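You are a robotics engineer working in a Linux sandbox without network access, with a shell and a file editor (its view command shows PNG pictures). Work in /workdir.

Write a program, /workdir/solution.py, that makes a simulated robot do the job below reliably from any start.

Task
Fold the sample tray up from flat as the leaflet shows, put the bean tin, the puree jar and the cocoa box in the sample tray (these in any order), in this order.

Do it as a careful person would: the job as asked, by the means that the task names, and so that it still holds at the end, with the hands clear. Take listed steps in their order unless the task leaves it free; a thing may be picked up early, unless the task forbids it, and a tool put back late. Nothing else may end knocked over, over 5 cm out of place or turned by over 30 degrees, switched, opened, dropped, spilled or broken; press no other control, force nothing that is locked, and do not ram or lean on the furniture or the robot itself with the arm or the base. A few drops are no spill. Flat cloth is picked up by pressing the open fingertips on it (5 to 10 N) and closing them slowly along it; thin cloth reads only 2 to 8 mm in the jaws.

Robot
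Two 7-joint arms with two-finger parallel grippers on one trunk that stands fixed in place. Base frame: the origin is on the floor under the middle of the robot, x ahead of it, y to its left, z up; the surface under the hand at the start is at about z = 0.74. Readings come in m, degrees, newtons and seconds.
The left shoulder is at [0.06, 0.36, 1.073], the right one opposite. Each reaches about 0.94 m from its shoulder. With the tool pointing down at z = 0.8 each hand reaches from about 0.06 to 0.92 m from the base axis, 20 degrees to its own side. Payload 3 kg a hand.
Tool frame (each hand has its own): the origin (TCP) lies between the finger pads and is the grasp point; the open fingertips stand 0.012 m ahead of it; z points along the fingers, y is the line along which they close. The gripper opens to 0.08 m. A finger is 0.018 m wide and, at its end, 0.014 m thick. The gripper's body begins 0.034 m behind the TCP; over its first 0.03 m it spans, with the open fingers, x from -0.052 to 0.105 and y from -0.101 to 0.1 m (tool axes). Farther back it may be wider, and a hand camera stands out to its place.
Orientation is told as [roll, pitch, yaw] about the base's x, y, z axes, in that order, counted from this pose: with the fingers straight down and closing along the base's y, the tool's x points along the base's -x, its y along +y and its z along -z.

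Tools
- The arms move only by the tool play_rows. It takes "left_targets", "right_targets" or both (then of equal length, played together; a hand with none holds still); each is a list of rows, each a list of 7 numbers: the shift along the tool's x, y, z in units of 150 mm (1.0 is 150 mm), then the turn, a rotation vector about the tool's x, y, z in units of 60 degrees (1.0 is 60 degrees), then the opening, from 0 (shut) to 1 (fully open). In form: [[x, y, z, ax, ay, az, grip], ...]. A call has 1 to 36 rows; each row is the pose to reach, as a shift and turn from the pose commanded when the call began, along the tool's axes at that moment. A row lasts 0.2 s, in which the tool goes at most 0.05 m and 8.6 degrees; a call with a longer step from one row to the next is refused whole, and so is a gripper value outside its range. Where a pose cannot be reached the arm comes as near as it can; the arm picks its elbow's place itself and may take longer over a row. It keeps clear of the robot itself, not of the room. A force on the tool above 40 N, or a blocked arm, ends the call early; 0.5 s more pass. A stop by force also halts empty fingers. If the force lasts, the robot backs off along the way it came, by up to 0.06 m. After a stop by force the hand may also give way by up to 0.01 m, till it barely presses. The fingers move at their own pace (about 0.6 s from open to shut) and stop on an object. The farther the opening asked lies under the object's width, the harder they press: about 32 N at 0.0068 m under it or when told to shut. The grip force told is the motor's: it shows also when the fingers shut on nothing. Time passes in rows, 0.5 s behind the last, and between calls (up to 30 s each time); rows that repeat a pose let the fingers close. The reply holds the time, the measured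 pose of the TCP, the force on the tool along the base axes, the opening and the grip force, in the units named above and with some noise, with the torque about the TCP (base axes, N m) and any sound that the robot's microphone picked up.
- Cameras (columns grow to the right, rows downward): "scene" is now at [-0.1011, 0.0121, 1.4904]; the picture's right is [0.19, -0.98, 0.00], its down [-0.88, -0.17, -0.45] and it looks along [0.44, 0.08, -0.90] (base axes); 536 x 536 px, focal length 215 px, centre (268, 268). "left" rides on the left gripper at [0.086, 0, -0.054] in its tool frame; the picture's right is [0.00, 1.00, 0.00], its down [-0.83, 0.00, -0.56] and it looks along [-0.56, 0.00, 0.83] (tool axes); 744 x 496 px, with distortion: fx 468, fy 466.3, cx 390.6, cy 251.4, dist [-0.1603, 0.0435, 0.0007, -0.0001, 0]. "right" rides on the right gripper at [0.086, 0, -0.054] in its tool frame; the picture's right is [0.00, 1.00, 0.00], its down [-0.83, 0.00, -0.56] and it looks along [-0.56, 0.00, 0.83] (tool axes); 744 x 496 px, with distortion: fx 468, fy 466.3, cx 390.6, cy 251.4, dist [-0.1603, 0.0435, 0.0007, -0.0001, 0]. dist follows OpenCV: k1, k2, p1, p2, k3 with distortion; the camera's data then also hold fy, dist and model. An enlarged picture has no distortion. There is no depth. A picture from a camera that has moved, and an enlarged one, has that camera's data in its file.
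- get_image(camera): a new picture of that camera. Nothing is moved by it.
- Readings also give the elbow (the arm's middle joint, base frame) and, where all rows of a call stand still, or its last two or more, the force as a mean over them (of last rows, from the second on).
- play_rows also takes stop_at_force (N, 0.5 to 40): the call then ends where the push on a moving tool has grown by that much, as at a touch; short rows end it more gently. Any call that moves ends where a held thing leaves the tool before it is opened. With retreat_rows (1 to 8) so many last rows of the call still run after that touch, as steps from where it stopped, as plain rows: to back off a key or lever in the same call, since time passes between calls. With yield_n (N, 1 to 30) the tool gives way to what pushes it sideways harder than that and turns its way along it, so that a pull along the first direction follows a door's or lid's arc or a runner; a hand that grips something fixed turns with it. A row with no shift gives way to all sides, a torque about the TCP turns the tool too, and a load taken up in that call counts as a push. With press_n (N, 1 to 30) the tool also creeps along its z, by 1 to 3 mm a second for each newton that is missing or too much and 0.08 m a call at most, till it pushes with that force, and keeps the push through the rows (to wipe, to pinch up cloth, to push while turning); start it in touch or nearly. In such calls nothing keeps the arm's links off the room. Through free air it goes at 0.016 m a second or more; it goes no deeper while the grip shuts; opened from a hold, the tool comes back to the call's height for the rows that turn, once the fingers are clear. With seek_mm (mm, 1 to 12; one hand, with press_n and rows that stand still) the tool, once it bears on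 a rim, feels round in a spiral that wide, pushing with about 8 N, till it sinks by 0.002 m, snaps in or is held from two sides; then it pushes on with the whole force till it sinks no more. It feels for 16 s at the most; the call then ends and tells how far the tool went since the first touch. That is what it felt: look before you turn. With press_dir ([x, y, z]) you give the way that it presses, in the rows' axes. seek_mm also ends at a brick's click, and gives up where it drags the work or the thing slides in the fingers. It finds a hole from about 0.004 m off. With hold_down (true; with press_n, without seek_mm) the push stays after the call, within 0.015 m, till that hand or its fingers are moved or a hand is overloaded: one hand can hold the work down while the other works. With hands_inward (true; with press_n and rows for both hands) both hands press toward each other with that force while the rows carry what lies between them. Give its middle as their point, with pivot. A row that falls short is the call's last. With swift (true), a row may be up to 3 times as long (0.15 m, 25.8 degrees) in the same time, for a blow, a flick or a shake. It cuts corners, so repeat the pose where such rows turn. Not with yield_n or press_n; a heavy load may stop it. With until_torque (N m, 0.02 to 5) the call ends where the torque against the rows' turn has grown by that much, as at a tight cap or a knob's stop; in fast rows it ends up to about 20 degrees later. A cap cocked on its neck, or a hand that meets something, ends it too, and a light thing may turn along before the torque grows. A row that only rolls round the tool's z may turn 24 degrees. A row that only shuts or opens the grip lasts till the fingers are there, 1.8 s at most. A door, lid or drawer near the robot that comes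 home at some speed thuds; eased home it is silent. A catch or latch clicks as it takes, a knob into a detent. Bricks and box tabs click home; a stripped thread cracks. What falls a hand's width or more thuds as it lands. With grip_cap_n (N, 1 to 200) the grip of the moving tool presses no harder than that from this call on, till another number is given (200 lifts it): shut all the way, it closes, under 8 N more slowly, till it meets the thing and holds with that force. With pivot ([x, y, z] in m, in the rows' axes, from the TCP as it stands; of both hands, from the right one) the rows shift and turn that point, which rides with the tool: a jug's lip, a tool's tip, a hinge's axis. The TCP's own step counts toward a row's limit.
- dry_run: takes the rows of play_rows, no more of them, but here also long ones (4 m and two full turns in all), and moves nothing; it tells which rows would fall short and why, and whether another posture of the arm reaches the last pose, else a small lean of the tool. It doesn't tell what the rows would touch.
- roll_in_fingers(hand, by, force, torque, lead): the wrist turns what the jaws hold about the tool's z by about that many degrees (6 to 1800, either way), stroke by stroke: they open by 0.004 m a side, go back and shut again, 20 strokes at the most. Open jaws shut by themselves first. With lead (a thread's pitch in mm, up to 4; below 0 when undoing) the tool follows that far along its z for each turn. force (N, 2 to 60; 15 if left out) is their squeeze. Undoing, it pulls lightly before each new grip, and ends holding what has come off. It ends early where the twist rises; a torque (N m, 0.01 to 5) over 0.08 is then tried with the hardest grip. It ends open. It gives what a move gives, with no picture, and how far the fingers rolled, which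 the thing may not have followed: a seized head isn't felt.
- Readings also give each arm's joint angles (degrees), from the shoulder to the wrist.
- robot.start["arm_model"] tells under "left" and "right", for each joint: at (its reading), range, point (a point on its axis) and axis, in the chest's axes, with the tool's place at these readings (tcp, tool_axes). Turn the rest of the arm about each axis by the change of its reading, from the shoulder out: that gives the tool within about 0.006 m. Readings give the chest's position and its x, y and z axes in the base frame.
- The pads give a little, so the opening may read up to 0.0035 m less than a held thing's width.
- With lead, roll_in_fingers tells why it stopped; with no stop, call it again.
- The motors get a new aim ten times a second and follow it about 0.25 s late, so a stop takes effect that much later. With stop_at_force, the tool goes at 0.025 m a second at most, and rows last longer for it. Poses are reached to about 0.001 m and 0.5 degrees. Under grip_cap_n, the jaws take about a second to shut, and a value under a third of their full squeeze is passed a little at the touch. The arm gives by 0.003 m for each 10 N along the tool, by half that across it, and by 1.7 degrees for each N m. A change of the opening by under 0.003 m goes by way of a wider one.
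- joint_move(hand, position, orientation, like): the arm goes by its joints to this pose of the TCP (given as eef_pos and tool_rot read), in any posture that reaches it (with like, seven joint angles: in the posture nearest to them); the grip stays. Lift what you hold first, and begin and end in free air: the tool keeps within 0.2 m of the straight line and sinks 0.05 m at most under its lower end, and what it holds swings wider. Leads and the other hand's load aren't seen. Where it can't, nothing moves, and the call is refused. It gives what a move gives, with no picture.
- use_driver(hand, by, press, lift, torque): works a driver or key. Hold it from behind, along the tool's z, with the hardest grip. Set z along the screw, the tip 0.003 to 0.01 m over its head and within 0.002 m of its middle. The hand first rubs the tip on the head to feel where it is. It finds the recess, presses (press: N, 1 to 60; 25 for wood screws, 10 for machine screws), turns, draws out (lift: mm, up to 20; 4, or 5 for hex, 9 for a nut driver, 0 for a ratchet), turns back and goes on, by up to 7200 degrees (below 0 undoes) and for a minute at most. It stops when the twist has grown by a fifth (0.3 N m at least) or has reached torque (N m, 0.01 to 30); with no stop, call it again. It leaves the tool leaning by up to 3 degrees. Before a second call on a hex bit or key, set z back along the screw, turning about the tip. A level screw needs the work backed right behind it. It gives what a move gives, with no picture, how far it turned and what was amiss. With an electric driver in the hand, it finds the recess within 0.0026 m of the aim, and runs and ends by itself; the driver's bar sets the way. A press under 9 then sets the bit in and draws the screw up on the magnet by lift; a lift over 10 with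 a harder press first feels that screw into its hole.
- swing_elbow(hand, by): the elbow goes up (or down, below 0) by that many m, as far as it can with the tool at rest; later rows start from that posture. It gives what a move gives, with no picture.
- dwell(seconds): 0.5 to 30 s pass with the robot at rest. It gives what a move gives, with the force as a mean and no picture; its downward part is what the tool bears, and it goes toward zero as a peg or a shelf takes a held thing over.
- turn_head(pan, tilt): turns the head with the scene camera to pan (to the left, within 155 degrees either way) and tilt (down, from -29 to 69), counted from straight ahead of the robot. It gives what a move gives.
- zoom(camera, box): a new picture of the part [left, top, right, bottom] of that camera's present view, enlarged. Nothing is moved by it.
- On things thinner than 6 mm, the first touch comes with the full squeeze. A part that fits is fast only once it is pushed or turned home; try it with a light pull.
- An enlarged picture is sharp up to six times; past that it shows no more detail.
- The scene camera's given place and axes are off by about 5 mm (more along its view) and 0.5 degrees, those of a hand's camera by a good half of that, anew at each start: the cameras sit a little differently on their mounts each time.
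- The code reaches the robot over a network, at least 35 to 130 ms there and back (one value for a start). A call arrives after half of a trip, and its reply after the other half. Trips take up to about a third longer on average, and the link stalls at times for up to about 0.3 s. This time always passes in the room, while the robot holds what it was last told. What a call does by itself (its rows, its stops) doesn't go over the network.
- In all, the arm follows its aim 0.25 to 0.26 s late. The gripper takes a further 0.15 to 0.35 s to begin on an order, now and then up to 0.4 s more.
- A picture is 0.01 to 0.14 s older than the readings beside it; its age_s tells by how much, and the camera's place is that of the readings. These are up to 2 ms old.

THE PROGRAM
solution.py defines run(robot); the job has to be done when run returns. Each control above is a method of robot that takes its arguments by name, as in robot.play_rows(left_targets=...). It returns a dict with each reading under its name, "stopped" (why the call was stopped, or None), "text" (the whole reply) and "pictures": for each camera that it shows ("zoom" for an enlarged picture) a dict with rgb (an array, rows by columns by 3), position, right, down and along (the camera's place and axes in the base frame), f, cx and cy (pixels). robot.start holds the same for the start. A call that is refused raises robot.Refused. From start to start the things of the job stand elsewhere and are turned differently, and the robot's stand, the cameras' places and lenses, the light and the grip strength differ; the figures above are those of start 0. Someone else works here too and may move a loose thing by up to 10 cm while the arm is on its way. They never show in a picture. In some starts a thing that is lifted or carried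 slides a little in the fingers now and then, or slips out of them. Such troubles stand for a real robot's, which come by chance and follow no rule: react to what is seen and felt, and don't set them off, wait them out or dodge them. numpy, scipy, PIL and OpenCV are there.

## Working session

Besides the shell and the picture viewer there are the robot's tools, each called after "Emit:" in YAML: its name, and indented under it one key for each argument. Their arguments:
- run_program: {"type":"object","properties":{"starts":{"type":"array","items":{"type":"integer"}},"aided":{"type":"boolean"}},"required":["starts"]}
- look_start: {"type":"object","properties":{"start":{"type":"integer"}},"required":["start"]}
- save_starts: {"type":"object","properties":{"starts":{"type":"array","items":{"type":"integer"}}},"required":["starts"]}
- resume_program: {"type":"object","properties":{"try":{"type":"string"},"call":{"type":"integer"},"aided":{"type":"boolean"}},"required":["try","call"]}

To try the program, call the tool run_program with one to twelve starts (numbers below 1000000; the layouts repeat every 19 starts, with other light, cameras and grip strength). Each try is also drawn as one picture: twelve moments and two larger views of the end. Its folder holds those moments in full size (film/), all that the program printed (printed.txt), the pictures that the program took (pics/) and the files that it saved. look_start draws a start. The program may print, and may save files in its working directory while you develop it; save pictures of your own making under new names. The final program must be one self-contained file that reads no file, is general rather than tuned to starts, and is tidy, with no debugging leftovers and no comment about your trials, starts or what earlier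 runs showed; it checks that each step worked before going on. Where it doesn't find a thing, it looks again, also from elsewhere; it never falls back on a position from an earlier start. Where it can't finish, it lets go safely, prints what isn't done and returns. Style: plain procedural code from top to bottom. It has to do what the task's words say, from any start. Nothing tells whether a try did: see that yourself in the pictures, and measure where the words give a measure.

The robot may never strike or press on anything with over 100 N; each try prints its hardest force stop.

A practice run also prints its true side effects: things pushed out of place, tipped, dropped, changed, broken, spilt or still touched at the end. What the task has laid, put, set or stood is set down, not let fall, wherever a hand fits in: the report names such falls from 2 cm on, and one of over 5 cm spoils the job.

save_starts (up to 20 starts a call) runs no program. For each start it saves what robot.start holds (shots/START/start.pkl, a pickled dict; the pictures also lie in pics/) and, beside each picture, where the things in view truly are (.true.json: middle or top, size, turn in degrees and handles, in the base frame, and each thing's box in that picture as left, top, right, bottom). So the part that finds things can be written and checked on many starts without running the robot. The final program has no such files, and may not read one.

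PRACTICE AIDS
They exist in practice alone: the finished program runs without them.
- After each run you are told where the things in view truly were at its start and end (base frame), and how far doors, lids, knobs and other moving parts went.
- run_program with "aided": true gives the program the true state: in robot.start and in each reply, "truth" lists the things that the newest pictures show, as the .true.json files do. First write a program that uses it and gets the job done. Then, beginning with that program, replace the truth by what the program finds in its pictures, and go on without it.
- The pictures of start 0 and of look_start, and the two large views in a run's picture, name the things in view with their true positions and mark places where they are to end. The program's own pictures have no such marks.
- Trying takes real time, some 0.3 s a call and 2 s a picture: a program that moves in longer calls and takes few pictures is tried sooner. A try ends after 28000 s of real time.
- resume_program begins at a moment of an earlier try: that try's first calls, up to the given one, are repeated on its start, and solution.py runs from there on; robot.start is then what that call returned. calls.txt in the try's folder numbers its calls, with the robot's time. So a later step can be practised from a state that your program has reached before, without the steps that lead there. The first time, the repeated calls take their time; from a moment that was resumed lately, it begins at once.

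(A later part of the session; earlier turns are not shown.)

View /tmp/a.png

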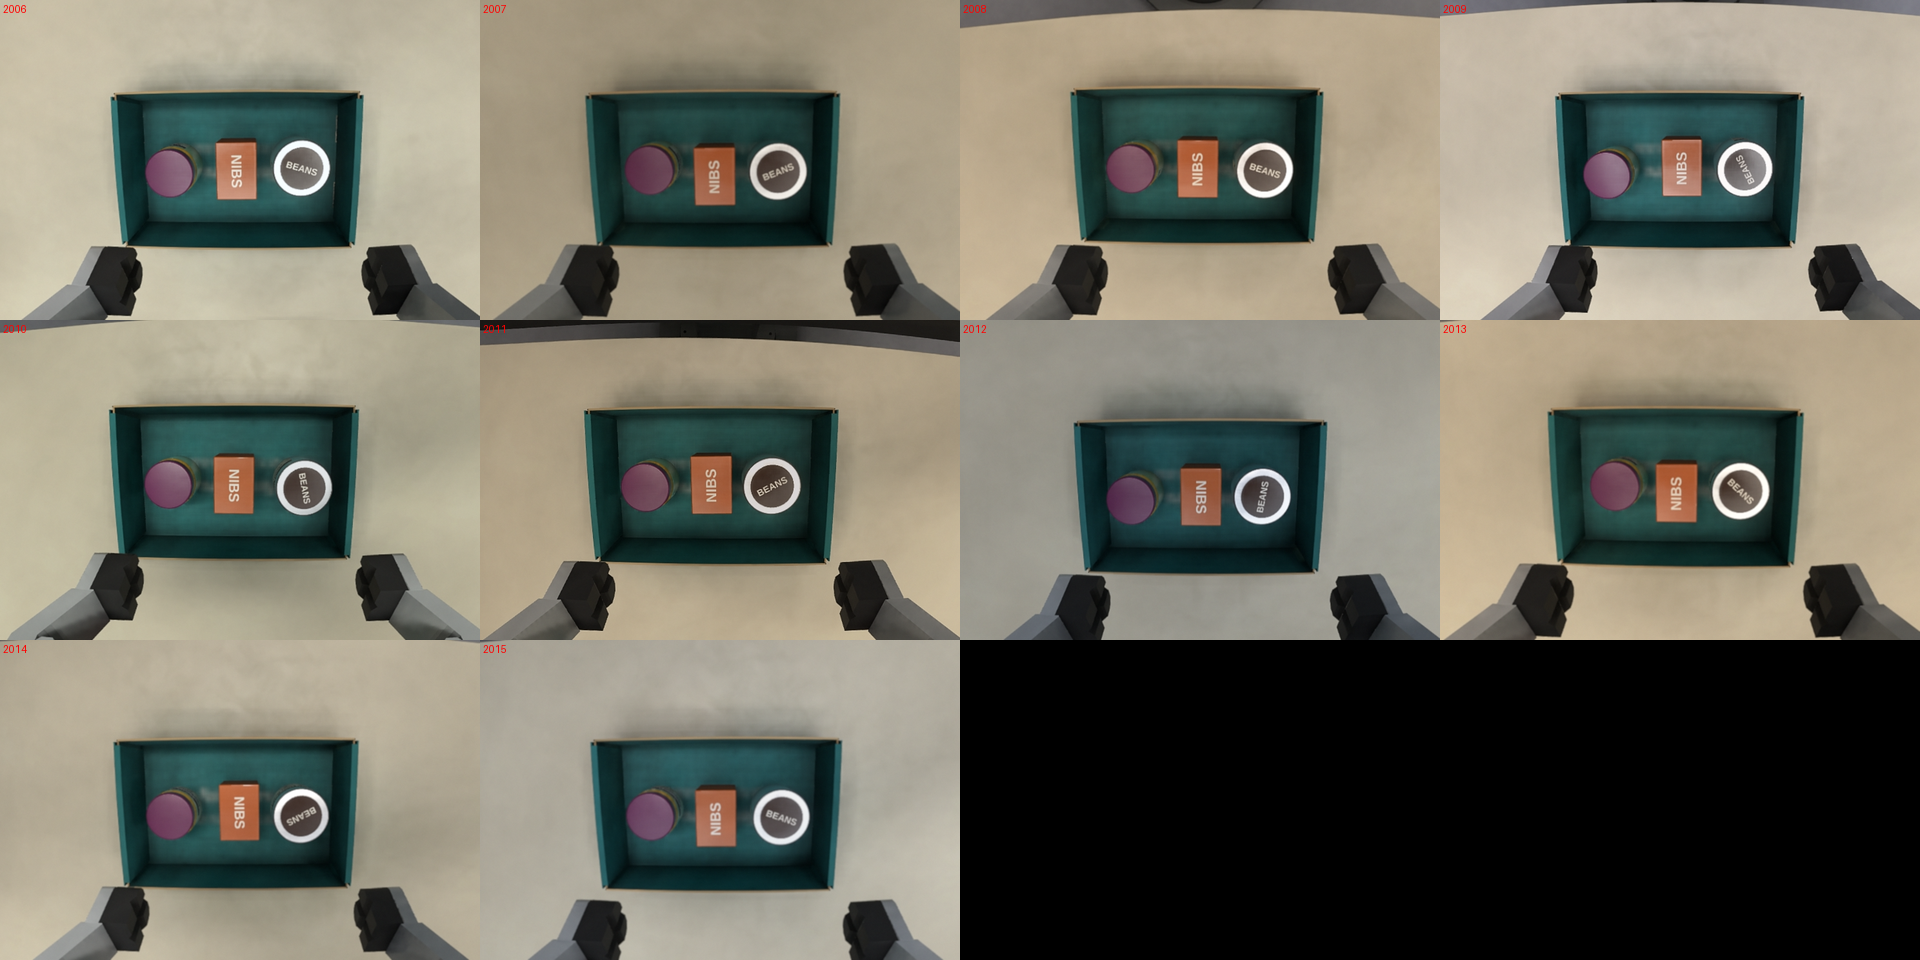

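Emit:
run_program:
  starts: [2016,2017,2018,2019,2020,2021,2022,2023,2024]

```text
start 2016: the program ran to its end; ended at 1080 s after 538 calls; force stops 0; side effects: none; picture: runs/070_start2016/film.png
truly, at the start (base frame, m): sample tray middle [0.616, -0.098, 0.741], turned -103.0 degrees; bean tin middle [0.512, 0.259, 0.765], turned -135.0 degrees; sample tray inside top [0.62, -0.099, 0.742], turned -103.0 degrees; puree jar middle [0.523, -0.283, 0.766], turned -74.0 degrees; cocoa box middle [0.763, -0.35, 0.763], turned 106.0 degrees; sample tray right inner wall middle [0.573, -0.289, 0.741], turned to 0.0 degrees (shut 90.0, open 0.0); sample tray right wall top middle [0.58, -0.259, 0.741], turned to 0.0 degrees (shut 90.0, open 0.0); sample tray right front ear middle [0.497, -0.207, 0.741], turned to 0.0 degrees (shut 90.0, open 0.0); sample tray right outer wall middle [0.587, -0.229, 0.741], turned to -0.0 degrees (shut 90.0, open 0.0); sample tray left inner wall middle [0.659, 0.093, 0.741], turned to -0.0 degrees (shut 90.0, open 0.0); sample tray left wall top middle [0.653, 0.063, 0.741], turned to -0.0 degrees (shut 90.0, open 0.0); sample tray left front ear middle [0.555, 0.052, 0.741], turned to 0.0 degrees (shut 90.0, open 0.0); sample tray left outer wall middle [0.646, 0.033, 0.741], turned to 0.0 degrees (shut 90.0, open 0.0); sample tray right back ear middle [0.678, -0.248, 0.741], turned to 0.0 degrees (shut 90.0, open 0.0); sample tray left back ear middle [0.736, 0.011, 0.741], turned to 0.0 degrees (shut 90.0, open 0.0); sample tray front wall middle [0.524, -0.077, 0.741], turned to 0.0 degrees (shut 90.0, open 0.0)
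truly, at the end (base frame, m): sample tray middle [0.537, 0.0, 0.741], turned -91.0 degrees; bean tin middle [0.538, 0.056, 0.767], turned 134.0 degrees; sample tray inside top [0.541, 0.0, 0.742], turned -91.0 degrees; puree jar middle [0.537, -0.057, 0.766], turned 12.0 degrees; cocoa box middle [0.539, -0.001, 0.765], turned 179.0 degrees
truly, parts that move: sample tray right inner wall turns from 90 (shut) to 0 (open) degrees: 0 at the start, 0 to 138 on the way, 92.2 at the end; sample tray right wall top turns from 90 (shut) to 0 (open) degrees: 0 at the start, 0 to 88.7 on the way, 87.1 at the end; sample tray right front ear turns from 90 (shut) to 0 (open) degrees: 0 at the start, -23.4 to 149 on the way, 89.6 at the end; sample tray right outer wall turns from 90 (shut) to 0 (open) degrees: -0 at the start, -0 to 90.6 on the way, 89.5 at the end; sample tray left inner wall turns from 90 (shut) to 0 (open) degrees: -0 at the start, -0 to 137.5 on the way, 91.2 at the end; sample tray left wall top turns from 90 (shut) to 0 (open) degrees: -0 at the start, -0.3 to 89.3 on the way, 88.1 at the end; sample tray left front ear turns from 90 (shut) to 0 (open) degrees: 0 at the start, -23.4 to 145.9 on the way, 89.6 at the end; sample tray left outer wall turns from 90 (shut) to 0 (open) degrees: 0 at the start, -0.1 to 90.6 on the way, 89.5 at the end
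Standing the bean tin aside: the fingers met something beside the bean tin.
The tray is folded, and all three things stand in it.

start 2017: the program ran to its end; ended at 1075 s after 557 calls; force stops 0; side effects: none; picture: runs/070_start2017/film.png
truly, at the start (base frame, m): sample tray middle [0.467, -0.231, 0.741], turned -80.0 degrees; bean tin middle [0.348, 0.465, 0.765], turned 31.0 degrees; sample tray inside top [0.471, -0.23, 0.742], turned -80.0 degrees; puree jar middle [0.303, -0.216, 0.764], turned -17.0 degrees; cocoa box middle [0.517, 0.074, 0.763], turned -54.0 degrees; sample tray right back ear middle [0.582, -0.345, 0.741], turned to 0.0 degrees (shut 90.0, open 0.0); sample tray right outer wall middle [0.491, -0.363, 0.741], turned to 0.0 degrees (shut 90.0, open 0.0); sample tray right wall top middle [0.496, -0.393, 0.741], turned to 0.0 degrees (shut 90.0, open 0.0); sample tray right inner wall middle [0.502, -0.423, 0.741], turned to 0.0 degrees (shut 90.0, open 0.0); sample tray back wall middle [0.56, -0.214, 0.741], turned to 0.0 degrees (shut 90.0, open 0.0); sample tray right front ear middle [0.399, -0.378, 0.741], turned to 0.0 degrees (shut 90.0, open 0.0); leaflet middle [0.798, 0.002, 0.873], turned -93.0 degrees; sample tray front wall middle [0.374, -0.248, 0.741], turned to 0.0 degrees (shut 90.0, open 0.0); sample tray left inner wall middle [0.431, -0.038, 0.741], turned to 0.0 degrees (shut 90.0, open 0.0); sample tray left back ear middle [0.534, -0.083, 0.741], turned to 0.0 degrees (shut 90.0, open 0.0); sample tray left wall top middle [0.437, -0.068, 0.741], turned to 0.0 degrees (shut 90.0, open 0.0)
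truly, at the end (base frame, m): sample tray middle [0.442, 0.002, 0.741], turned -91.0 degrees; bean tin middle [0.442, 0.058, 0.767], turned -61.0 degrees; sample tray inside top [0.446, 0.002, 0.742], turned -91.0 degrees; puree jar middle [0.44, -0.056, 0.766], turned 72.0 degrees; cocoa box middle [0.443, 0.008, 0.765], turned 179.0 degrees
truly, parts that move: sample tray right back ear turns from 90 (shut) to 0 (open) degrees: 0 at the start, -23 to 144.8 on the way, 89.5 at the end; sample tray right outer wall turns from 90 (shut) to 0 (open) degrees: 0 at the start, 0 to 90.6 on the way, 89.5 at the end; sample tray right wall top turns from 90 (shut) to 0 (open) degrees: 0 at the start, 0 to 88.2 on the way, 86.7 at the end; sample tray right inner wall turns from 90 (shut) to 0 (open) degrees: 0 at the start, 0 to 135.7 on the way, 92.6 at the end; sample tray back wall turns from 90 (shut) to 0 (open) degrees: 0 at the start, 0 to 147.3 on the way, 85.7 at the end; sample tray right front ear turns from 90 (shut) to 0 (open) degrees: 0 at the start, -20.7 to 146.2 on the way, 89.5 at the end; sample tray front wall turns from 90 (shut) to 0 (open) degrees: 0 at the start, 0 to 146.5 on the way, 85.4 at the end; sample tray left inner wall turns from 90 (shut) to 0 (open) degrees: 0 at the start, 0 to 136.5 on the way, 92.1 at the end
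Standing the cocoa box aside: the fingers met something beside the cocoa box.
The tray is folded, and all three things stand in it.

start 2018: the program ran to its end; ended at 1055 s after 511 calls; force stops 0; side effects: none; picture: runs/070_start2018/film.png
truly, at the start (base frame, m): sample tray middle [0.573, 0.027, 0.741], turned 134.0 degrees; bean tin middle [0.477, 0.397, 0.765], turned -74.0 degrees; sample tray inside top [0.57, 0.024, 0.742], turned 134.0 degrees; puree jar middle [0.669, -0.321, 0.764], turned 1.0 degrees; cocoa box middle [0.602, -0.24, 0.763], turned -51.0 degrees; sample tray left back ear middle [0.598, -0.133, 0.741], turned to 0.0 degrees (shut 90.0, open 0.0); sample tray back wall middle [0.505, -0.039, 0.741], turned to 0.0 degrees (shut 90.0, open 0.0); sample tray right front ear middle [0.547, 0.187, 0.741], turned to 0.0 degrees (shut 90.0, open 0.0); sample tray right wall top middle [0.457, 0.145, 0.741], turned to 0.0 degrees (shut 90.0, open 0.0); sample tray right inner wall middle [0.436, 0.167, 0.741], turned to 0.0 degrees (shut 90.0, open 0.0); sample tray right outer wall middle [0.479, 0.123, 0.741], turned to 0.0 degrees (shut 90.0, open 0.0); sample tray left outer wall middle [0.666, -0.07, 0.741], turned to 0.0 degrees (shut 90.0, open 0.0); sample tray left wall top middle [0.688, -0.092, 0.741], turned to 0.0 degrees (shut 90.0, open 0.0); sample tray front wall middle [0.64, 0.093, 0.741], turned to 0.0 degrees (shut 90.0, open 0.0); sample tray left inner wall middle [0.709, -0.114, 0.741], turned to 0.0 degrees (shut 90.0, open 0.0); sample tray right back ear middle [0.413, 0.057, 0.741], turned to 0.0 degrees (shut 90.0, open 0.0)
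truly, at the end (base frame, m): sample tray middle [0.564, 0.0, 0.741], turned 92.0 degrees; bean tin middle [0.56, 0.057, 0.767], turned -162.0 degrees; sample tray inside top [0.56, 0.0, 0.742], turned 92.0 degrees; puree jar middle [0.567, -0.061, 0.766], turned 93.0 degrees; cocoa box middle [0.565, -0.001, 0.765], turned 2.0 degrees
truly, parts that move: sample tray left back ear turns from 90 (shut) to 0 (open) degrees: 0 at the start, -17.7 to 145.8 on the way, 89.6 at the end; sample tray back wall turns from 90 (shut) to 0 (open) degrees: 0 at the start, 0 to 145.6 on the way, 87.7 at the end; sample tray right front ear turns from 90 (shut) to 0 (open) degrees: 0 at the start, -25.5 to 148.2 on the way, 89.5 at the end; sample tray right wall top turns from 90 (shut) to 0 (open) degrees: 0 at the start, 0 to 89.3 on the way, 88 at the end; sample tray right inner wall turns from 90 (shut) to 0 (open) degrees: 0 at the start, 0 to 136.4 on the way, 91.2 at the end; sample tray right outer wall turns from 90 (shut) to 0 (open) degrees: 0 at the start, -0.1 to 90.6 on the way, 89.5 at the end; sample tray left outer wall turns from 90 (shut) to 0 (open) degrees: 0 at the start, 0 to 90.6 on the way, 89.5 at the end; sample tray left wall top turns from 90 (shut) to 0 (open) degrees: 0 at the start, 0 to 88.3 on the way, 86.8 at the end
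The tray is folded, and all three things stand in it.

start 2019: the program ran to its end; ended at 1081 s after 543 calls; force stops 1, the hardest at 40 N; side effects: none; picture: runs/070_start2019/film.png
truly, at the start (base frame, m): sample tray middle [0.461, -0.065, 0.741], turned 125.0 degrees; bean tin middle [0.463, 0.293, 0.765], turned -154.0 degrees; sample tray inside top [0.458, -0.067, 0.742], turned 125.0 degrees; puree jar middle [0.378, -0.362, 0.764], turned 64.0 degrees; cocoa box middle [0.49, -0.28, 0.763], turned -54.0 degrees; sample tray left back ear middle [0.462, -0.227, 0.741], turned to 0.0 degrees (shut 90.0, open 0.0); sample tray left inner wall middle [0.574, -0.225, 0.741], turned to 0.0 degrees (shut 90.0, open 0.0); sample tray left wall top middle [0.556, -0.2, 0.741], turned to 0.0 degrees (shut 90.0, open 0.0); sample tray left outer wall middle [0.539, -0.175, 0.741], turned to 0.0 degrees (shut 90.0, open 0.0); sample tray right front ear middle [0.461, 0.097, 0.741], turned to 0.0 degrees (shut 90.0, open 0.0); sample tray right outer wall middle [0.384, 0.045, 0.741], turned to 0.0 degrees (shut 90.0, open 0.0); sample tray front wall middle [0.539, -0.011, 0.741], turned to 0.0 degrees (shut 90.0, open 0.0); sample tray right wall top middle [0.366, 0.07, 0.741], turned to 0.0 degrees (shut 90.0, open 0.0); sample tray back wall middle [0.384, -0.119, 0.741], turned to 0.0 degrees (shut 90.0, open 0.0); sample tray right inner wall middle [0.349, 0.095, 0.741], turned to 0.0 degrees (shut 90.0, open 0.0); sample tray left front ear middle [0.614, -0.12, 0.741], turned to 0.0 degrees (shut 90.0, open 0.0)
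truly, at the end (base frame, m): sample tray middle [0.459, 0.002, 0.741], turned 90.0 degrees; bean tin middle [0.459, 0.059, 0.767], turned 117.0 degrees; sample tray inside top [0.455, 0.002, 0.742], turned 90.0 degrees; puree jar middle [0.457, -0.056, 0.766], turned 154.0 degrees; cocoa box middle [0.458, 0.0, 0.765], turned -1.0 degrees
truly, parts that move: sample tray left back ear turns from 90 (shut) to 0 (open) degrees: 0 at the start, -27.7 to 148.4 on the way, 89.6 at the end; sample tray left inner wall turns from 90 (shut) to 0 (open) degrees: 0 at the start, 0 to 137.4 on the way, 91.9 at the end; sample tray left wall top turns from 90 (shut) to 0 (open) degrees: 0 at the start, 0 to 88.9 on the way, 87.4 at the end; sample tray left outer wall turns from 90 (shut) to 0 (open) degrees: 0 at the start, 0 to 90.6 on the way, 89.5 at the end; sample tray right front ear turns from 90 (shut) to 0 (open) degrees: 0 at the start, -27.7 to 152.3 on the way, 89.6 at the end; sample tray right outer wall turns from 90 (shut) to 0 (open) degrees: 0 at the start, -0.1 to 90.6 on the way, 89.5 at the end; sample tray front wall turns from 90 (shut) to 0 (open) degrees: 0 at the start, 0 to 149.6 on the way, 88.6 at the end; sample tray right wall top turns from 90 (shut) to 0 (open) degrees: 0 at the start, -0.1 to 88.4 on the way, 87.1 at the end
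The tray is folded, and all three things stand in it.

start 2020: the program ran to its end; ended at 1325 s after 866 calls; force stops 1, the hardest at 40 N; side effects: sample tin was dropped, not set down; bean tin was let fall 5 cm into its place; picture: runs/070_start2020/film.png
truly, at the start (base frame, m): sample tray middle [0.439, 0.051, 0.741], turned -125.0 degrees; bean tin middle [0.406, 0.418, 0.765], turned 130.0 degrees; sample tray inside top [0.443, 0.049, 0.742], turned -125.0 degrees; puree jar middle [0.317, -0.173, 0.764], turned 150.0 degrees; cocoa box middle [0.573, -0.136, 0.763], turned 43.0 degrees; sample tray right back ear middle [0.439, -0.111, 0.741], turned to 0.0 degrees (shut 90.0, open 0.0); sample tray left front ear middle [0.44, 0.214, 0.741], turned to 0.0 degrees (shut 90.0, open 0.0); sample tray left inner wall middle [0.552, 0.211, 0.741], turned to 0.0 degrees (shut 90.0, open 0.0); sample tray left wall top middle [0.535, 0.186, 0.741], turned to 0.0 degrees (shut 90.0, open 0.0); sample tray left outer wall middle [0.517, 0.161, 0.741], turned to 0.0 degrees (shut 90.0, open 0.0); sample tray back wall middle [0.517, -0.003, 0.741], turned to 0.0 degrees (shut 90.0, open 0.0); sample tray right wall top middle [0.344, -0.083, 0.741], turned to 0.0 degrees (shut 90.0, open 0.0); sample tray right inner wall middle [0.326, -0.108, 0.741], turned to 0.0 degrees (shut 90.0, open 0.0); sample tray right outer wall middle [0.362, -0.058, 0.741], turned to 0.0 degrees (shut 90.0, open 0.0); sample tray front wall middle [0.362, 0.106, 0.741], turned to 0.0 degrees (shut 90.0, open 0.0); sample tray left back ear middle [0.592, 0.106, 0.741], turned to 0.0 degrees (shut 90.0, open 0.0)
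truly, at the end (base frame, m): sample tray middle [0.439, 0.004, 0.741], turned -93.0 degrees; bean tin middle [0.458, 0.059, 0.767], turned 19.0 degrees; sample tray inside top [0.443, 0.004, 0.742], turned -93.0 degrees; puree jar middle [0.436, -0.052, 0.766], turned -116.0 degrees; cocoa box middle [0.441, 0.002, 0.765], turned -3.0 degrees
truly, parts that move: sample tray right back ear turns from 90 (shut) to 0 (open) degrees: 0 at the start, -27.7 to 145.9 on the way, 89.6 at the end; sample tray left front ear turns from 90 (shut) to 0 (open) degrees: 0 at the start, -27.7 to 147.7 on the way, 89.6 at the end; sample tray left inner wall turns from 90 (shut) to 0 (open) degrees: 0 at the start, -0.1 to 134.8 on the way, 92.2 at the end; sample tray left wall top turns from 90 (shut) to 0 (open) degrees: 0 at the start, 0 to 88.5 on the way, 87 at the end; sample tray left outer wall turns from 90 (shut) to 0 (open) degrees: 0 at the start, -0.1 to 90.5 on the way, 89.5 at the end; sample tray back wall turns from 90 (shut) to 0 (open) degrees: 0 at the start, 0 to 149.9 on the way, 88.8 at the end; sample tray right wall top turns from 90 (shut) to 0 (open) degrees: 0 at the start, -0.1 to 88.8 on the way, 87.3 at the end; sample tray right inner wall turns from 90 (shut) to 0 (open) degrees: 0 at the start, 0 to 135.4 on the way, 92 at the end
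Standing the puree jar aside: the puree jar is not in the fingers.
Trying to raise the near long wall: stopped in row 3 (right hand): the force on the tool passed its limit at 40 N (the readings are from after the stop); the commanded pose is now the measured one.
Trying to put the bean tin in the tray: the fingers met something beside the bean tin.
Trying to put the bean tin in the tray: stopped in row 10 (left hand): the held thing left the tool; the commanded pose is now the measured one.
Trying to put the bean tin in the tray: the fingers met something beside the bean tin.
The tray is folded, and all three things stand in it.

start 2021: the program ran to its end; ended at 1553 s after 798 calls; force stops 4, the hardest at 40 N; side effects: none; picture: runs/070_start2021/film.png
truly, at the start (base frame, m): sample tray middle [0.495, 0.129, 0.741], turned -93.0 degrees; bean tin middle [0.367, 0.384, 0.765], turned -105.0 degrees; sample tray inside top [0.499, 0.129, 0.742], turned -93.0 degrees; puree jar middle [0.53, -0.154, 0.764], turned 101.0 degrees; cocoa box middle [0.377, -0.363, 0.763], turned 157.0 degrees; sample tray right inner wall middle [0.483, -0.066, 0.741], turned to 0.0 degrees (shut 90.0, open 0.0); sample tray right wall top middle [0.485, -0.036, 0.741], turned to 0.0 degrees (shut 90.0, open 0.0); sample tray right outer wall middle [0.487, -0.005, 0.741], turned to 0.0 degrees (shut 90.0, open 0.0); sample tray left outer wall middle [0.502, 0.263, 0.741], turned to 0.0 degrees (shut 90.0, open 0.0); sample tray left wall top middle [0.504, 0.294, 0.741], turned to 0.0 degrees (shut 90.0, open 0.0); sample tray right back ear middle [0.58, -0.009, 0.741], turned to 0.0 degrees (shut 90.0, open 0.0); sample tray left front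 ear middle [0.41, 0.267, 0.741], turned to 0.0 degrees (shut 90.0, open 0.0); sample tray left back ear middle [0.595, 0.256, 0.741], turned to 0.0 degrees (shut 90.0, open 0.0); sample tray left inner wall middle [0.506, 0.324, 0.741], turned to 0.0 degrees (shut 90.0, open 0.0); sample tray front wall middle [0.4, 0.134, 0.741], turned to 0.0 degrees (shut 90.0, open 0.0); sample tray back wall middle [0.589, 0.124, 0.741], turned to 0.0 degrees (shut 90.0, open 0.0)
truly, at the end (base frame, m): sample tray middle [0.412, 0.002, 0.741], turned -89.0 degrees; bean tin middle [0.413, 0.059, 0.767], turned 166.0 degrees; sample tray inside top [0.416, 0.002, 0.742], turned -89.0 degrees; puree jar middle [0.413, -0.061, 0.766], turned -168.0 degrees; cocoa box middle [0.412, 0.003, 0.765], turned -179.0 degrees
truly, parts that move: sample tray right inner wall turns from 90 (shut) to 0 (open) degrees: 0 at the start, 0 to 137.6 on the way, 91.8 at the end; sample tray right wall top turns from 90 (shut) to 0 (open) degrees: 0 at the start, -0.4 to 88.9 on the way, 87.4 at the end; sample tray right outer wall turns from 90 (shut) to 0 (open) degrees: 0 at the start, 0 to 90.6 on the way, 89.5 at the end; sample tray left outer wall turns from 90 (shut) to 0 (open) degrees: 0 at the start, -0.1 to 90.6 on the way, 89.5 at the end; sample tray left wall top turns from 90 (shut) to 0 (open) degrees: 0 at the start, 0 to 88.3 on the way, 87 at the end; sample tray right back ear turns from 90 (shut) to 0 (open) degrees: 0 at the start, -27.7 to 148.7 on the way, 89.6 at the end; sample tray left front ear turns from 90 (shut) to 0 (open) degrees: 0 at the start, -26.1 to 146.5 on the way, 89.6 at the end; sample tray left back ear turns from 90 (shut) to 0 (open) degrees: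 0 at the start, -27.7 to 155.1 on the way, 89.6 at the end
Trying to raise the near long wall: stopped in row 3 (right hand): the force on the tool passed its limit at 40 N (the readings are from after the stop); the commanded pose is now the measured one.
Trying to raise the near long wall: stopped in row 3 (right hand): the force on the tool passed its limit at 40 N (the readings are from after the stop); the commanded pose is now the measured one.
Trying to lock the right end wall: stopped in row 3 (right hand): the force on the tool passed its limit at 40 N (the readings are from after the stop); the commanded pose is now the measured one.
The tray is folded, and all three things stand in it.

start 2022: the program ran to its end; ended at 1048 s after 540 calls; force stops 1, the hardest at 40 N; side effects: none; picture: runs/070_start2022/film.png
truly, at the start (base frame, m): sample tray middle [0.431, -0.073, 0.741], turned 55.0 degrees; bean tin middle [0.496, 0.321, 0.765], turned 160.0 degrees; sample tray inside top [0.428, -0.071, 0.742], turned 55.0 degrees; puree jar middle [0.588, -0.433, 0.764], turned -2.0 degrees; cocoa box middle [0.441, -0.465, 0.763], turned -84.0 degrees; sample tray right inner wall middle [0.542, 0.088, 0.741], turned to 0.0 degrees (shut 90.0, open 0.0); sample tray right wall top middle [0.525, 0.063, 0.741], turned to 0.0 degrees (shut 90.0, open 0.0); sample tray right outer wall middle [0.507, 0.037, 0.741], turned to 0.0 degrees (shut 90.0, open 0.0); sample tray left front ear middle [0.432, -0.236, 0.741], turned to 0.0 degrees (shut 90.0, open 0.0); sample tray right back ear middle [0.43, 0.089, 0.741], turned to 0.0 degrees (shut 90.0, open 0.0); sample tray left inner wall middle [0.32, -0.235, 0.741],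 turned to 0.0 degrees (shut 90.0, open 0.0); sample tray right front ear middle [0.583, -0.017, 0.741], turned to 0.0 degrees (shut 90.0, open 0.0); sample tray left wall top middle [0.337, -0.21, 0.741], turned to 0.0 degrees (shut 90.0, open 0.0); sample tray left outer wall middle [0.355, -0.184, 0.741], turned to 0.0 degrees (shut 90.0, open 0.0); sample tray front wall middle [0.509, -0.127, 0.741], turned to 0.0 degrees (shut 90.0, open 0.0); sample tray left back ear middle [0.279, -0.13, 0.741], turned to 0.0 degrees (shut 90.0, open 0.0)
truly, at the end (base frame, m): sample tray middle [0.435, 0.002, 0.741], turned 91.0 degrees; bean tin middle [0.435, 0.059, 0.767], turned 70.0 degrees; sample tray inside top [0.431, 0.002, 0.742], turned 91.0 degrees; puree jar middle [0.439, -0.057, 0.766], turned 29.0 degrees; cocoa box middle [0.439, 0.002, 0.765], turned 1.0 degrees
truly, parts that move: sample tray right inner wall turns from 90 (shut) to 0 (open) degrees: 0 at the start, 0 to 136.2 on the way, 91.8 at the end; sample tray right wall top turns from 90 (shut) to 0 (open) degrees: 0 at the start, -0.3 to 88.7 on the way, 87.4 at the end; sample tray right outer wall turns from 90 (shut) to 0 (open) degrees: 0 at the start, -0.1 to 90.6 on the way, 89.5 at the end; sample tray left front ear turns from 90 (shut) to 0 (open) degrees: 0 at the start, -26.2 to 144 on the way, 89.6 at the end; sample tray right back ear turns from 90 (shut) to 0 (open) degrees: 0 at the start, -27.7 to 147.6 on the way, 89.6 at the end; sample tray left inner wall turns from 90 (shut) to 0 (open) degrees: 0 at the start, 0 to 137.5 on the way, 91.7 at the end; sample tray right front ear turns from 90 (shut) to 0 (open) degrees: 0 at the start, -26.2 to 149.6 on the way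, 89.6 at the end; sample tray left wall top turns from 90 (shut) to 0 (open) degrees: 0 at the start, 0 to 89.1 on the way, 87.6 at the end
The tray is folded, and all three things stand in it.

start 2023: the program ran to its end; ended at 1212 s after 630 calls; force stops 4, the hardest at 40 N; side effects: none; picture: runs/070_start2023/film.png
truly, at the start (base frame, m): sample tray middle [0.358, -0.079, 0.741], turned 87.0 degrees; bean tin middle [0.414, 0.308, 0.765], turned -17.0 degrees; sample tray inside top [0.354, -0.078, 0.742], turned 87.0 degrees; puree jar middle [0.554, -0.297, 0.764], turned -79.0 degrees; cocoa box middle [0.579, -0.381, 0.763], turned 123.0 degrees; sample tray right outer wall middle [0.365, 0.056, 0.741], turned to 0.0 degrees (shut 90.0, open 0.0); sample tray right front ear middle [0.457, 0.05, 0.741], turned to 0.0 degrees (shut 90.0, open 0.0); sample tray right wall top middle [0.366, 0.087, 0.741], turned to 0.0 degrees (shut 90.0, open 0.0); sample tray right inner wall middle [0.367, 0.117, 0.741], turned to 0.0 degrees (shut 90.0, open 0.0); sample tray left front ear middle [0.445, -0.216, 0.741], turned to 0.0 degrees (shut 90.0, open 0.0); sample tray front wall middle [0.453, -0.083, 0.741], turned to 0.0 degrees (shut 90.0, open 0.0); sample tray right back ear middle [0.272, 0.058, 0.741], turned to 0.0 degrees (shut 90.0, open 0.0); sample tray left inner wall middle [0.35, -0.274, 0.741], turned to 0.0 degrees (shut 90.0, open 0.0); sample tray back wall middle [0.264, -0.074, 0.741], turned to -0.0 degrees (shut 90.0, open 0.0); sample tray left wall top middle [0.351, -0.244, 0.741], turned to 0.0 degrees (shut 90.0, open 0.0); sample tray left outer wall middle [0.352, -0.213, 0.741], turned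 to 0.0 degrees (shut 90.0, open 0.0)
truly, at the end (base frame, m): sample tray middle [0.415, 0.009, 0.741], turned 91.0 degrees; bean tin middle [0.414, 0.063, 0.767], turned -106.0 degrees; sample tray inside top [0.411, 0.009, 0.742], turned 91.0 degrees; puree jar middle [0.415, -0.051, 0.766], turned -18.0 degrees; cocoa box middle [0.416, 0.008, 0.765], turned -180.0 degrees
truly, parts that move: sample tray right outer wall turns from 90 (shut) to 0 (open) degrees: 0 at the start, -0.1 to 90.9 on the way, 89.5 at the end; sample tray right front ear turns from 90 (shut) to 0 (open) degrees: 0 at the start, -25.9 to 147.3 on the way, 89.5 at the end; sample tray right wall top turns from 90 (shut) to 0 (open) degrees: 0 at the start, -1.4 to 88.8 on the way, 87.5 at the end; sample tray right inner wall turns from 90 (shut) to 0 (open) degrees: 0 at the start, 0 to 137.5 on the way, 91.7 at the end; sample tray left front ear turns from 90 (shut) to 0 (open) degrees: 0 at the start, -25.9 to 148.3 on the way, 89.5 at the end; sample tray front wall turns from 90 (shut) to 0 (open) degrees: 0 at the start, 0 to 148.4 on the way, 85.5 at the end; sample tray right back ear turns from 90 (shut) to 0 (open) degrees: 0 at the start, -21.1 to 147.7 on the way, 89.5 at the end; sample tray left inner wall turns from 90 (shut) to 0 (open) degrees: 0 at the start, -0.1 to 136.4 on the way, 91.9 at the end
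Moving the blank: stopped in row 6 (right hand): the force on the tool passed its limit at 40 N (the readings are from after the stop); the commanded pose is now the measured one.
Moving the blank: stopped in row 11 (right hand): the force on the tool passed its limit at 40 N (the readings are from after the stop); the commanded pose is now the measured one.
Moving the blank: stopped in row 5 (right hand): the force on the tool passed its limit at 40 N (the readings are from after the stop); the commanded pose is now the measured one.
Trying to lock the right end wall: stopped in row 2 (right hand): the force on the tool passed its limit at 40 N (the readings are from after the stop); the commanded pose is now the measured one.
Trying to lock the left end wall: the end wall is not folded between the fingers.
Trying to lock the left end wall: stopped in row 4 (left hand): the held thing left the tool; the commanded pose is now the measured one.
The tray is folded, and all three things stand in it.

start 2024: the program ran to its end; ended at 1357 s after 738 calls; force stops 4, the hardest at 40 N; side effects: none; picture: runs/070_start2024/film.png
truly, at the start (base frame, m): sample tray middle [0.526, 0.138, 0.741], turned -111.0 degrees; bean tin middle [0.362, 0.355, 0.765], turned 42.0 degrees; sample tray inside top [0.53, 0.136, 0.742], turned -111.0 degrees; puree jar middle [0.49, -0.357, 0.764], turned 104.0 degrees; cocoa box middle [0.527, -0.196, 0.763], turned 127.0 degrees; sample tray right inner wall middle [0.457, -0.045, 0.741], turned to 0.0 degrees (shut 90.0, open 0.0); sample tray right back ear middle [0.566, -0.019, 0.741], turned to 0.0 degrees (shut 90.0, open 0.0); sample tray right wall top middle [0.468, -0.017, 0.741], turned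 to 0.0 degrees (shut 90.0, open 0.0); sample tray right outer wall middle [0.479, 0.012, 0.741], turned to 0.0 degrees (shut 90.0, open 0.0); sample tray left inner wall middle [0.595, 0.321, 0.741], turned to 0.0 degrees (shut 90.0, open 0.0); sample tray left wall top middle [0.584, 0.292, 0.741], turned to 0.0 degrees (shut 90.0, open 0.0); sample tray left outer wall middle [0.573, 0.264, 0.741], turned to 0.0 degrees (shut 90.0, open 0.0); sample tray left front ear middle [0.486, 0.295, 0.741], turned to 0.0 degrees (shut 90.0, open 0.0); sample tray right front ear middle [0.392, 0.046, 0.741], turned to 0.0 degrees (shut 90.0, open 0.0); sample tray left back ear middle [0.66, 0.229, 0.741], turned to 0.0 degrees (shut 90.0, open 0.0); sample tray back wall middle [0.615, 0.104, 0.741], turned to 0.0 degrees (shut 90.0, open 0.0)
truly, at the end (base frame, m): sample tray middle [0.438, -0.001, 0.741], turned -91.0 degrees; bean tin middle [0.438, 0.056, 0.767], turned -49.0 degrees; sample tray inside top [0.442, -0.001, 0.742], turned -91.0 degrees; puree jar middle [0.438, -0.061, 0.766], turned -167.0 degrees; cocoa box middle [0.434, 0.002, 0.765], turned 180.0 degrees
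truly, parts that move: sample tray right inner wall turns from 90 (shut) to 0 (open) degrees: 0 at the start, 0 to 133.3 on the way, 92.5 at the end; sample tray right back ear turns from 90 (shut) to 0 (open) degrees: 0 at the start, -27.7 to 146.9 on the way, 89.6 at the end; sample tray right wall top turns from 90 (shut) to 0 (open) degrees: 0 at the start, -0.3 to 88.3 on the way, 86.8 at the end; sample tray right outer wall turns from 90 (shut) to 0 (open) degrees: 0 at the start, 0 to 90.6 on the way, 89.5 at the end; sample tray left inner wall turns from 90 (shut) to 0 (open) degrees: 0 at the start, 0 to 136.2 on the way, 92.1 at the end; sample tray left wall top turns from 90 (shut) to 0 (open) degrees: 0 at the start, 0 to 88.4 on the way, 87.1 at the end; sample tray left outer wall turns from 90 (shut) to 0 (open) degrees: 0 at the start, -0.1 to 90.6 on the way, 89.5 at the end; sample tray left front ear turns from 90 (shut) to 0 (open) degrees: 0 at the start, -27 to 152.9 on the way, 89.6 at the end
Trying to raise the near long wall: stopped in row 2 (right hand): the force on the tool passed its limit at 40 N (the readings are from after the stop); the commanded pose is now the measured one.
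Trying to raise the near long wall: stopped in row 3 (right hand): the force on the tool passed its limit at 40 N (the readings are from after the stop); the commanded pose is now the measured one.
Trying to raise the near long wall: stopped in row 3 (right hand): the force on the tool passed its limit at 40 N (the readings are from after the stop); the commanded pose is now the measured one.
Trying to lock the right end wall: stopped in row 4 (right hand): the held thing left the tool; the commanded pose is now the measured one.
The tray is folded, and all three things stand in it.
```

```bash
cd /workdir && tail -230 runs/070_start2020/calls.txt | cut -c1-210
```

```text
637 951.4 s get_image
638 956.1 s play_rows
639 957.9 s play_rows
640 958.9 s play_rows
641 959.8 s play_rows
642 963.0 s play_rows
643 964.4 s play_rows
644 967.6 s play_rows
645 969.8 s play_rows
646 970.9 s play_rows
647 972.1 s play_rows
648 973.2 s play_rows
649 974.4 s play_rows
650 975.6 s play_rows
651 976.7 s play_rows
652 977.9 s play_rows
653 979.1 s play_rows
654 980.2 s play_rows
655 981.4 s play_rows
656 982.5 s play_rows
657 983.7 s play_rows
658 984.9 s play_rows
659 986.0 s play_rows
660 987.2 s play_rows
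661 988.3 s play_rows
662 995.5 s play_rows
663 1003.3 s play_rows
664 1004.4 s play_rows
665 1007.4 s play_rows
666 1010.5 s play_rows
667 1012.7 s play_rows
668 1014.6 s play_rows
669 1017.4 s play_rows
670 1019.1 s play_rows
671 1021.1 s play_rows
672 1023.4 s play_rows
673 1025.2 s play_rows
674 1026.9 s play_rows
675 1028.7 s play_rows
676 1030.5 s play_rows
677 1032.2 s play_rows
678 1034.0 s play_rows
679 1035.5 s play_rows
680 1037.1 s play_rows
681 1039.1 s play_rows
682 1042.0 s play_rows
683 1043.6 s play_rows
684 1045.7 s play_rows
685 1047.3 s play_rows
686 1051.2 s play_rows
687 1052.6 s play_rows
688 1053.5 s play_rows
689 1054.5 s play_rows
690 1054.5 s get_image
691 1056.4 s play_rows
692 1057.8 s play_rows
693 1057.8 s get_image
694 1061.9 s play_rows
695 1063.2 s swing_elbow
696 1064.5 s play_rows
697 1065.8 s turn_head
698 1065.8 s get_image
699 1066.0 s zoom
700 1066.1 s zoom
701 1066.2 s zoom
702 1068.4 s turn_head
703 1068.5 s get_image
704 1068.6 s zoom
705 1068.6 s zoom
706 1068.7 s zoom
707 1071.0 s turn_head
708 1071.0 s get_image
709 1071.1 s zoom
710 1071.2 s zoom
711 1071.2 s zoom
712 1074.8 s play_rows
713 1076.2 s play_rows
714 1077.1 s play_rows
715 1077.2 s get_image
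716 1078.7 s play_rows
717 1081.7 s play_rows
718 1084.4 s play_rows
719 1086.8 s play_rows
720 1090.6 s play_rows
721 1094.5 s play_rows
722 1097.7 s play_rows
723 1099.8 s play_rows
724 1101.4 s play_rows
725 1106.7 s play_rows
726 1108.1 s swing_elbow
727 1109.5 s play_rows
728 1109.5 s get_image
729 1111.4 s play_rows
730 1112.7 s play_rows
731 1112.8 s get_image
732 1117.2 s play_rows
733 1118.5 s play_rows
734 1119.5 s play_rows
735 1120.7 s turn_head
736 1120.8 s get_image
737 1121.0 s zoom
738 1121.0 s zoom
739 1121.1 s zoom
740 1123.2 s turn_head
741 1123.2 s get_image
742 1123.3 s zoom
743 1123.4 s zoom
744 1123.4 s zoom
745 1125.6 s turn_head
746 1125.6 s get_image
747 1125.9 s zoom
748 1126.0 s zoom
749 1126.0 s zoom
750 1128.6 s play_rows
751 1130.0 s play_rows
752 1130.9 s play_rows
753 1131.0 s get_image
754 1132.7 s play_rows
755 1135.6 s play_rows
756 1138.2 s play_rows
757 1141.8 s play_rows
758 1144.6 s play_rows
759 1148.6 s play_rows
760 1151.4 s play_rows
761 1153.6 s play_rows
762 1155.1 s play_rows
763 1158.7 s play_rows
764 1160.0 s play_rows
765 1160.1 s get_image
766 1162.0 s play_rows
767 1163.3 s play_rows
768 1163.4 s get_image
769 1167.8 s play_rows
770 1169.1 s play_rows
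771 1170.5 s turn_head
772 1170.6 s get_image
773 1170.8 s zoom
774 1170.8 s zoom
775 1170.9 s zoom
776 1175.4 s play_rows
777 1176.2 s swing_elbow
778 1177.6 s play_rows
779 1177.6 s get_image
780 1179.3 s play_rows
781 1182.3 s play_rows
782 1185.5 s play_rows
783 1186.9 s play_rows
784 1186.9 s get_image
785 1191.1 s play_rows
786 1192.5 s play_rows
787 1192.5 s get_image
788 1192.7 s zoom
789 1192.8 s zoom
790 1192.9 s zoom
791 1197.4 s play_rows
792 1198.8 s play_rows
793 1198.8 s get_image
794 1200.5 s play_rows
795 1201.9 s play_rows
796 1201.9 s get_image
797 1203.8 s play_rows
798 1206.8 s play_rows
799 1209.5 s play_rows
800 1210.8 s play_rows
801 1212.9 s play_rows
802 1216.9 s play_rows
803 1220.2 s play_rows
804 1222.4 s play_rows
805 1224.0 s play_rows
806 1227.6 s play_rows
807 1229.0 s play_rows
808 1229.0 s get_image
809 1230.8 s play_rows
810 1232.2 s play_rows
811 1232.2 s get_image
812 1236.4 s play_rows
813 1237.8 s play_rows
814 1237.8 s get_image
815 1238.0 s zoom
816 1238.1 s zoom
817 1238.2 s zoom
818 1242.6 s play_rows
819 1244.0 s play_rows
820 1244.0 s get_image
821 1245.7 s play_rows
822 1248.7 s play_rows
823 1251.2 s play_rows
824 1252.5 s play_rows
825 1254.9 s play_rows
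826 1256.9 s play_rows
827 1258.2 s play_rows
828 1258.3 s get_image
829 1262.6 s play_rows
830 1263.4 s swing_elbow
831 1264.8 s play_rows
832 1264.8 s get_image
833 1266.5 s play_rows
834 1268.1 s play_rows
835 1271.9 s play_rows
836 1273.2 s play_rows
837 1273.3 s get_image
838 1275.1 s play_rows
839 1276.5 s play_rows
840 1276.5 s get_image
841 1280.7 s play_rows
842 1282.1 s play_rows
843 1282.2 s get_image
844 1282.4 s zoom
845 1282.4 s zoom
846 1282.5 s zoom
847 1284.5 s play_rows
848 1285.9 s play_rows
849 1286.8 s play_rows
850 1286.9 s get_image
851 1288.3 s play_rows
852 1291.3 s play_rows
853 1294.0 s play_rows
854 1297.8 s play_rows
855 1300.5 s play_rows
856 1304.5 s play_rows
857 1307.3 s play_rows
858 1309.3 s play_rows
859 1311.0 s play_rows
860 1315.9 s play_rows
861 1317.2 s play_rows
862 1318.2 s play_rows
863 1318.2 s get_image
864 1322.5 s play_rows
865 1323.8 s play_rows
866 1324.8 s play_rows
```

View /workdir/runs/070_start2020/film.png

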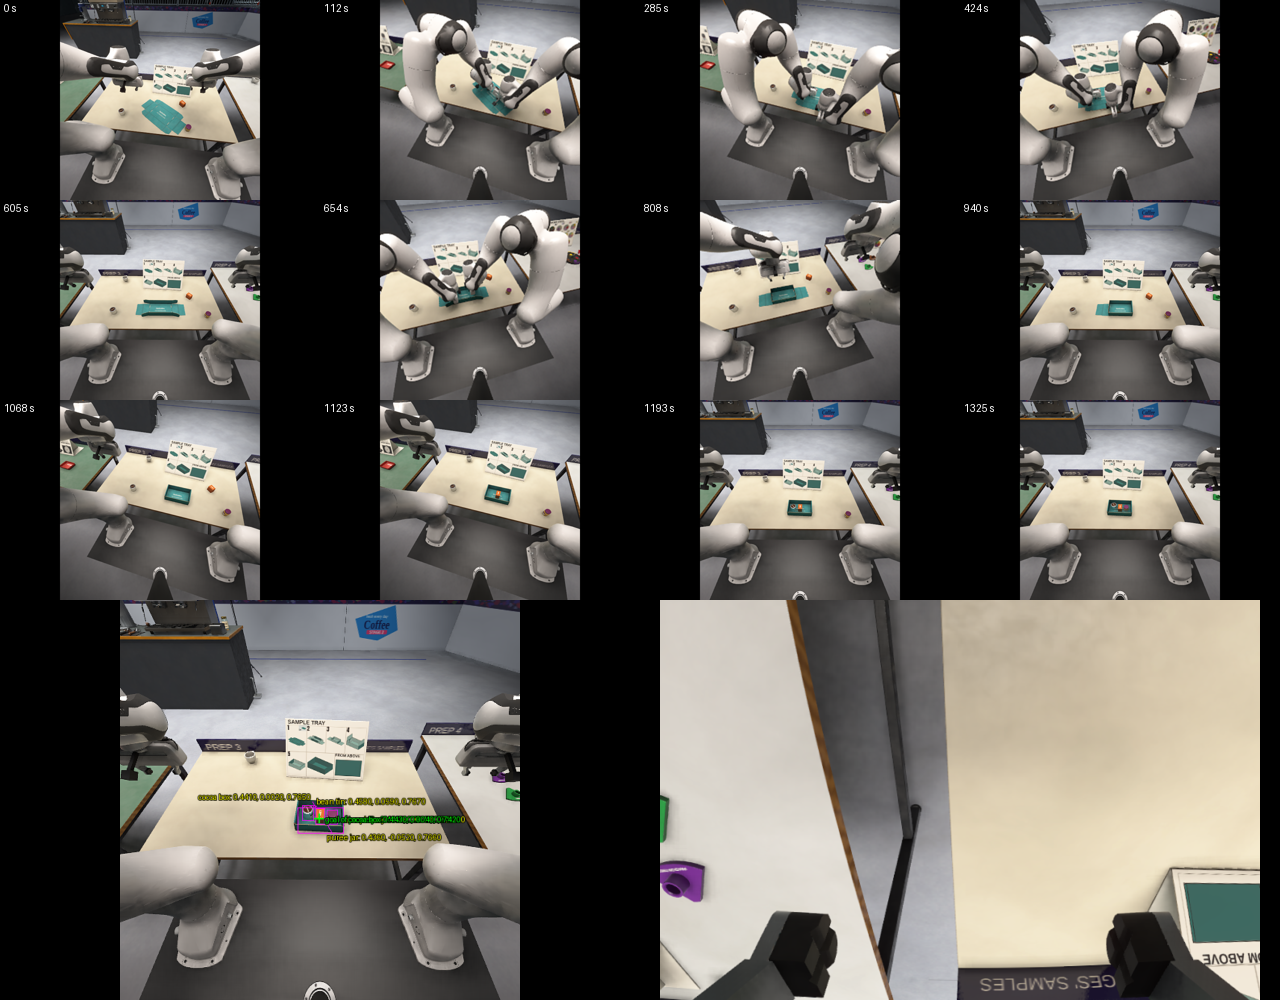

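```bash
cd /workdir && ls src && wc -l src/* && cat dev/b.sh dev/s.sh dev/ed.py
```

```text
a_head.py
b_vision.py
c_motion.py
d_job.py
  141 src/a_head.py
  301 src/b_vision.py
  186 src/c_motion.py
  735 src/d_job.py
 1363 total
#!/bin/bash
# b.sh [final | extra.py [state.pkl]]
cd /workdir; cat src/a_head.py src/b_vision.py src/c_motion.py src/d_job.py > solution.py
if [ "$1" != final ]; then cat dev/wrap.py >> solution.py
 if [ -n "$2" ]; then python3 -c "
import sys,base64,zlib;print('import base64,zlib;STATE=_pk.loads(zlib.decompress(base64.b64decode(%r)))'%base64.b64encode(zlib.compress(open(sys.argv[1],'rb').read())))" $2 >> solution.py; fi
 if [ -n "$1" ]; then cat $1 >> solution.py; fi; fi
python3 -m py_compile solution.py
#!/bin/bash
# s.sh n : brief of the last n runs
cd /workdir; for r in $(ls -d runs/* | tail -${1:-1}); do echo "== $r $(grep -c 'DONE crease_long' $r/log.txt) walls; press $(grep -cE ' insist<(press_tabs|pinch_end)' $r/log.txt); $(grep '^END' $r/log.txt)"; grep -E "^(SAY|CRASH)|its limit|blocked|out of reach|Error|^  File|thud|TILT" $r/log.txt | grep -vE "^RAISE|^SAY.*(its limit|left the tool)" | sed -E 's/ \(the readings.*//; s/F passed its limit at/STOP/; s/Trying to //' | cut -c1-${C:-170} | head -${H:-14}; grep '^INSIDE' $r/log.txt | tail -1;  grep '^INSPECT' $r/log.txt | tail -1 | sed 's/.*TRUE//'; done
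import re
A,B,C,D=['/workdir/src/'+n+'.py' for n in('a_head','b_vision','c_motion','d_job')]
def sub(f,a,b):
    s=open(f).read();assert s.count(a)==1,(s.count(a),f,a);open(f,'w').write(s.replace(a,b))
def fn(f,name,new):
    s=open(f).read();m=re.search(r'^def %s\(.*?(?=^def |^# -----|^[A-Z_]+ = |\Z)'%name,s,re.S|re.M);assert m,name
    open(f,'w').write(s[:m.start()]+(new.strip('\n')+'\n\n\n' if new else '')+s[m.end():])
```

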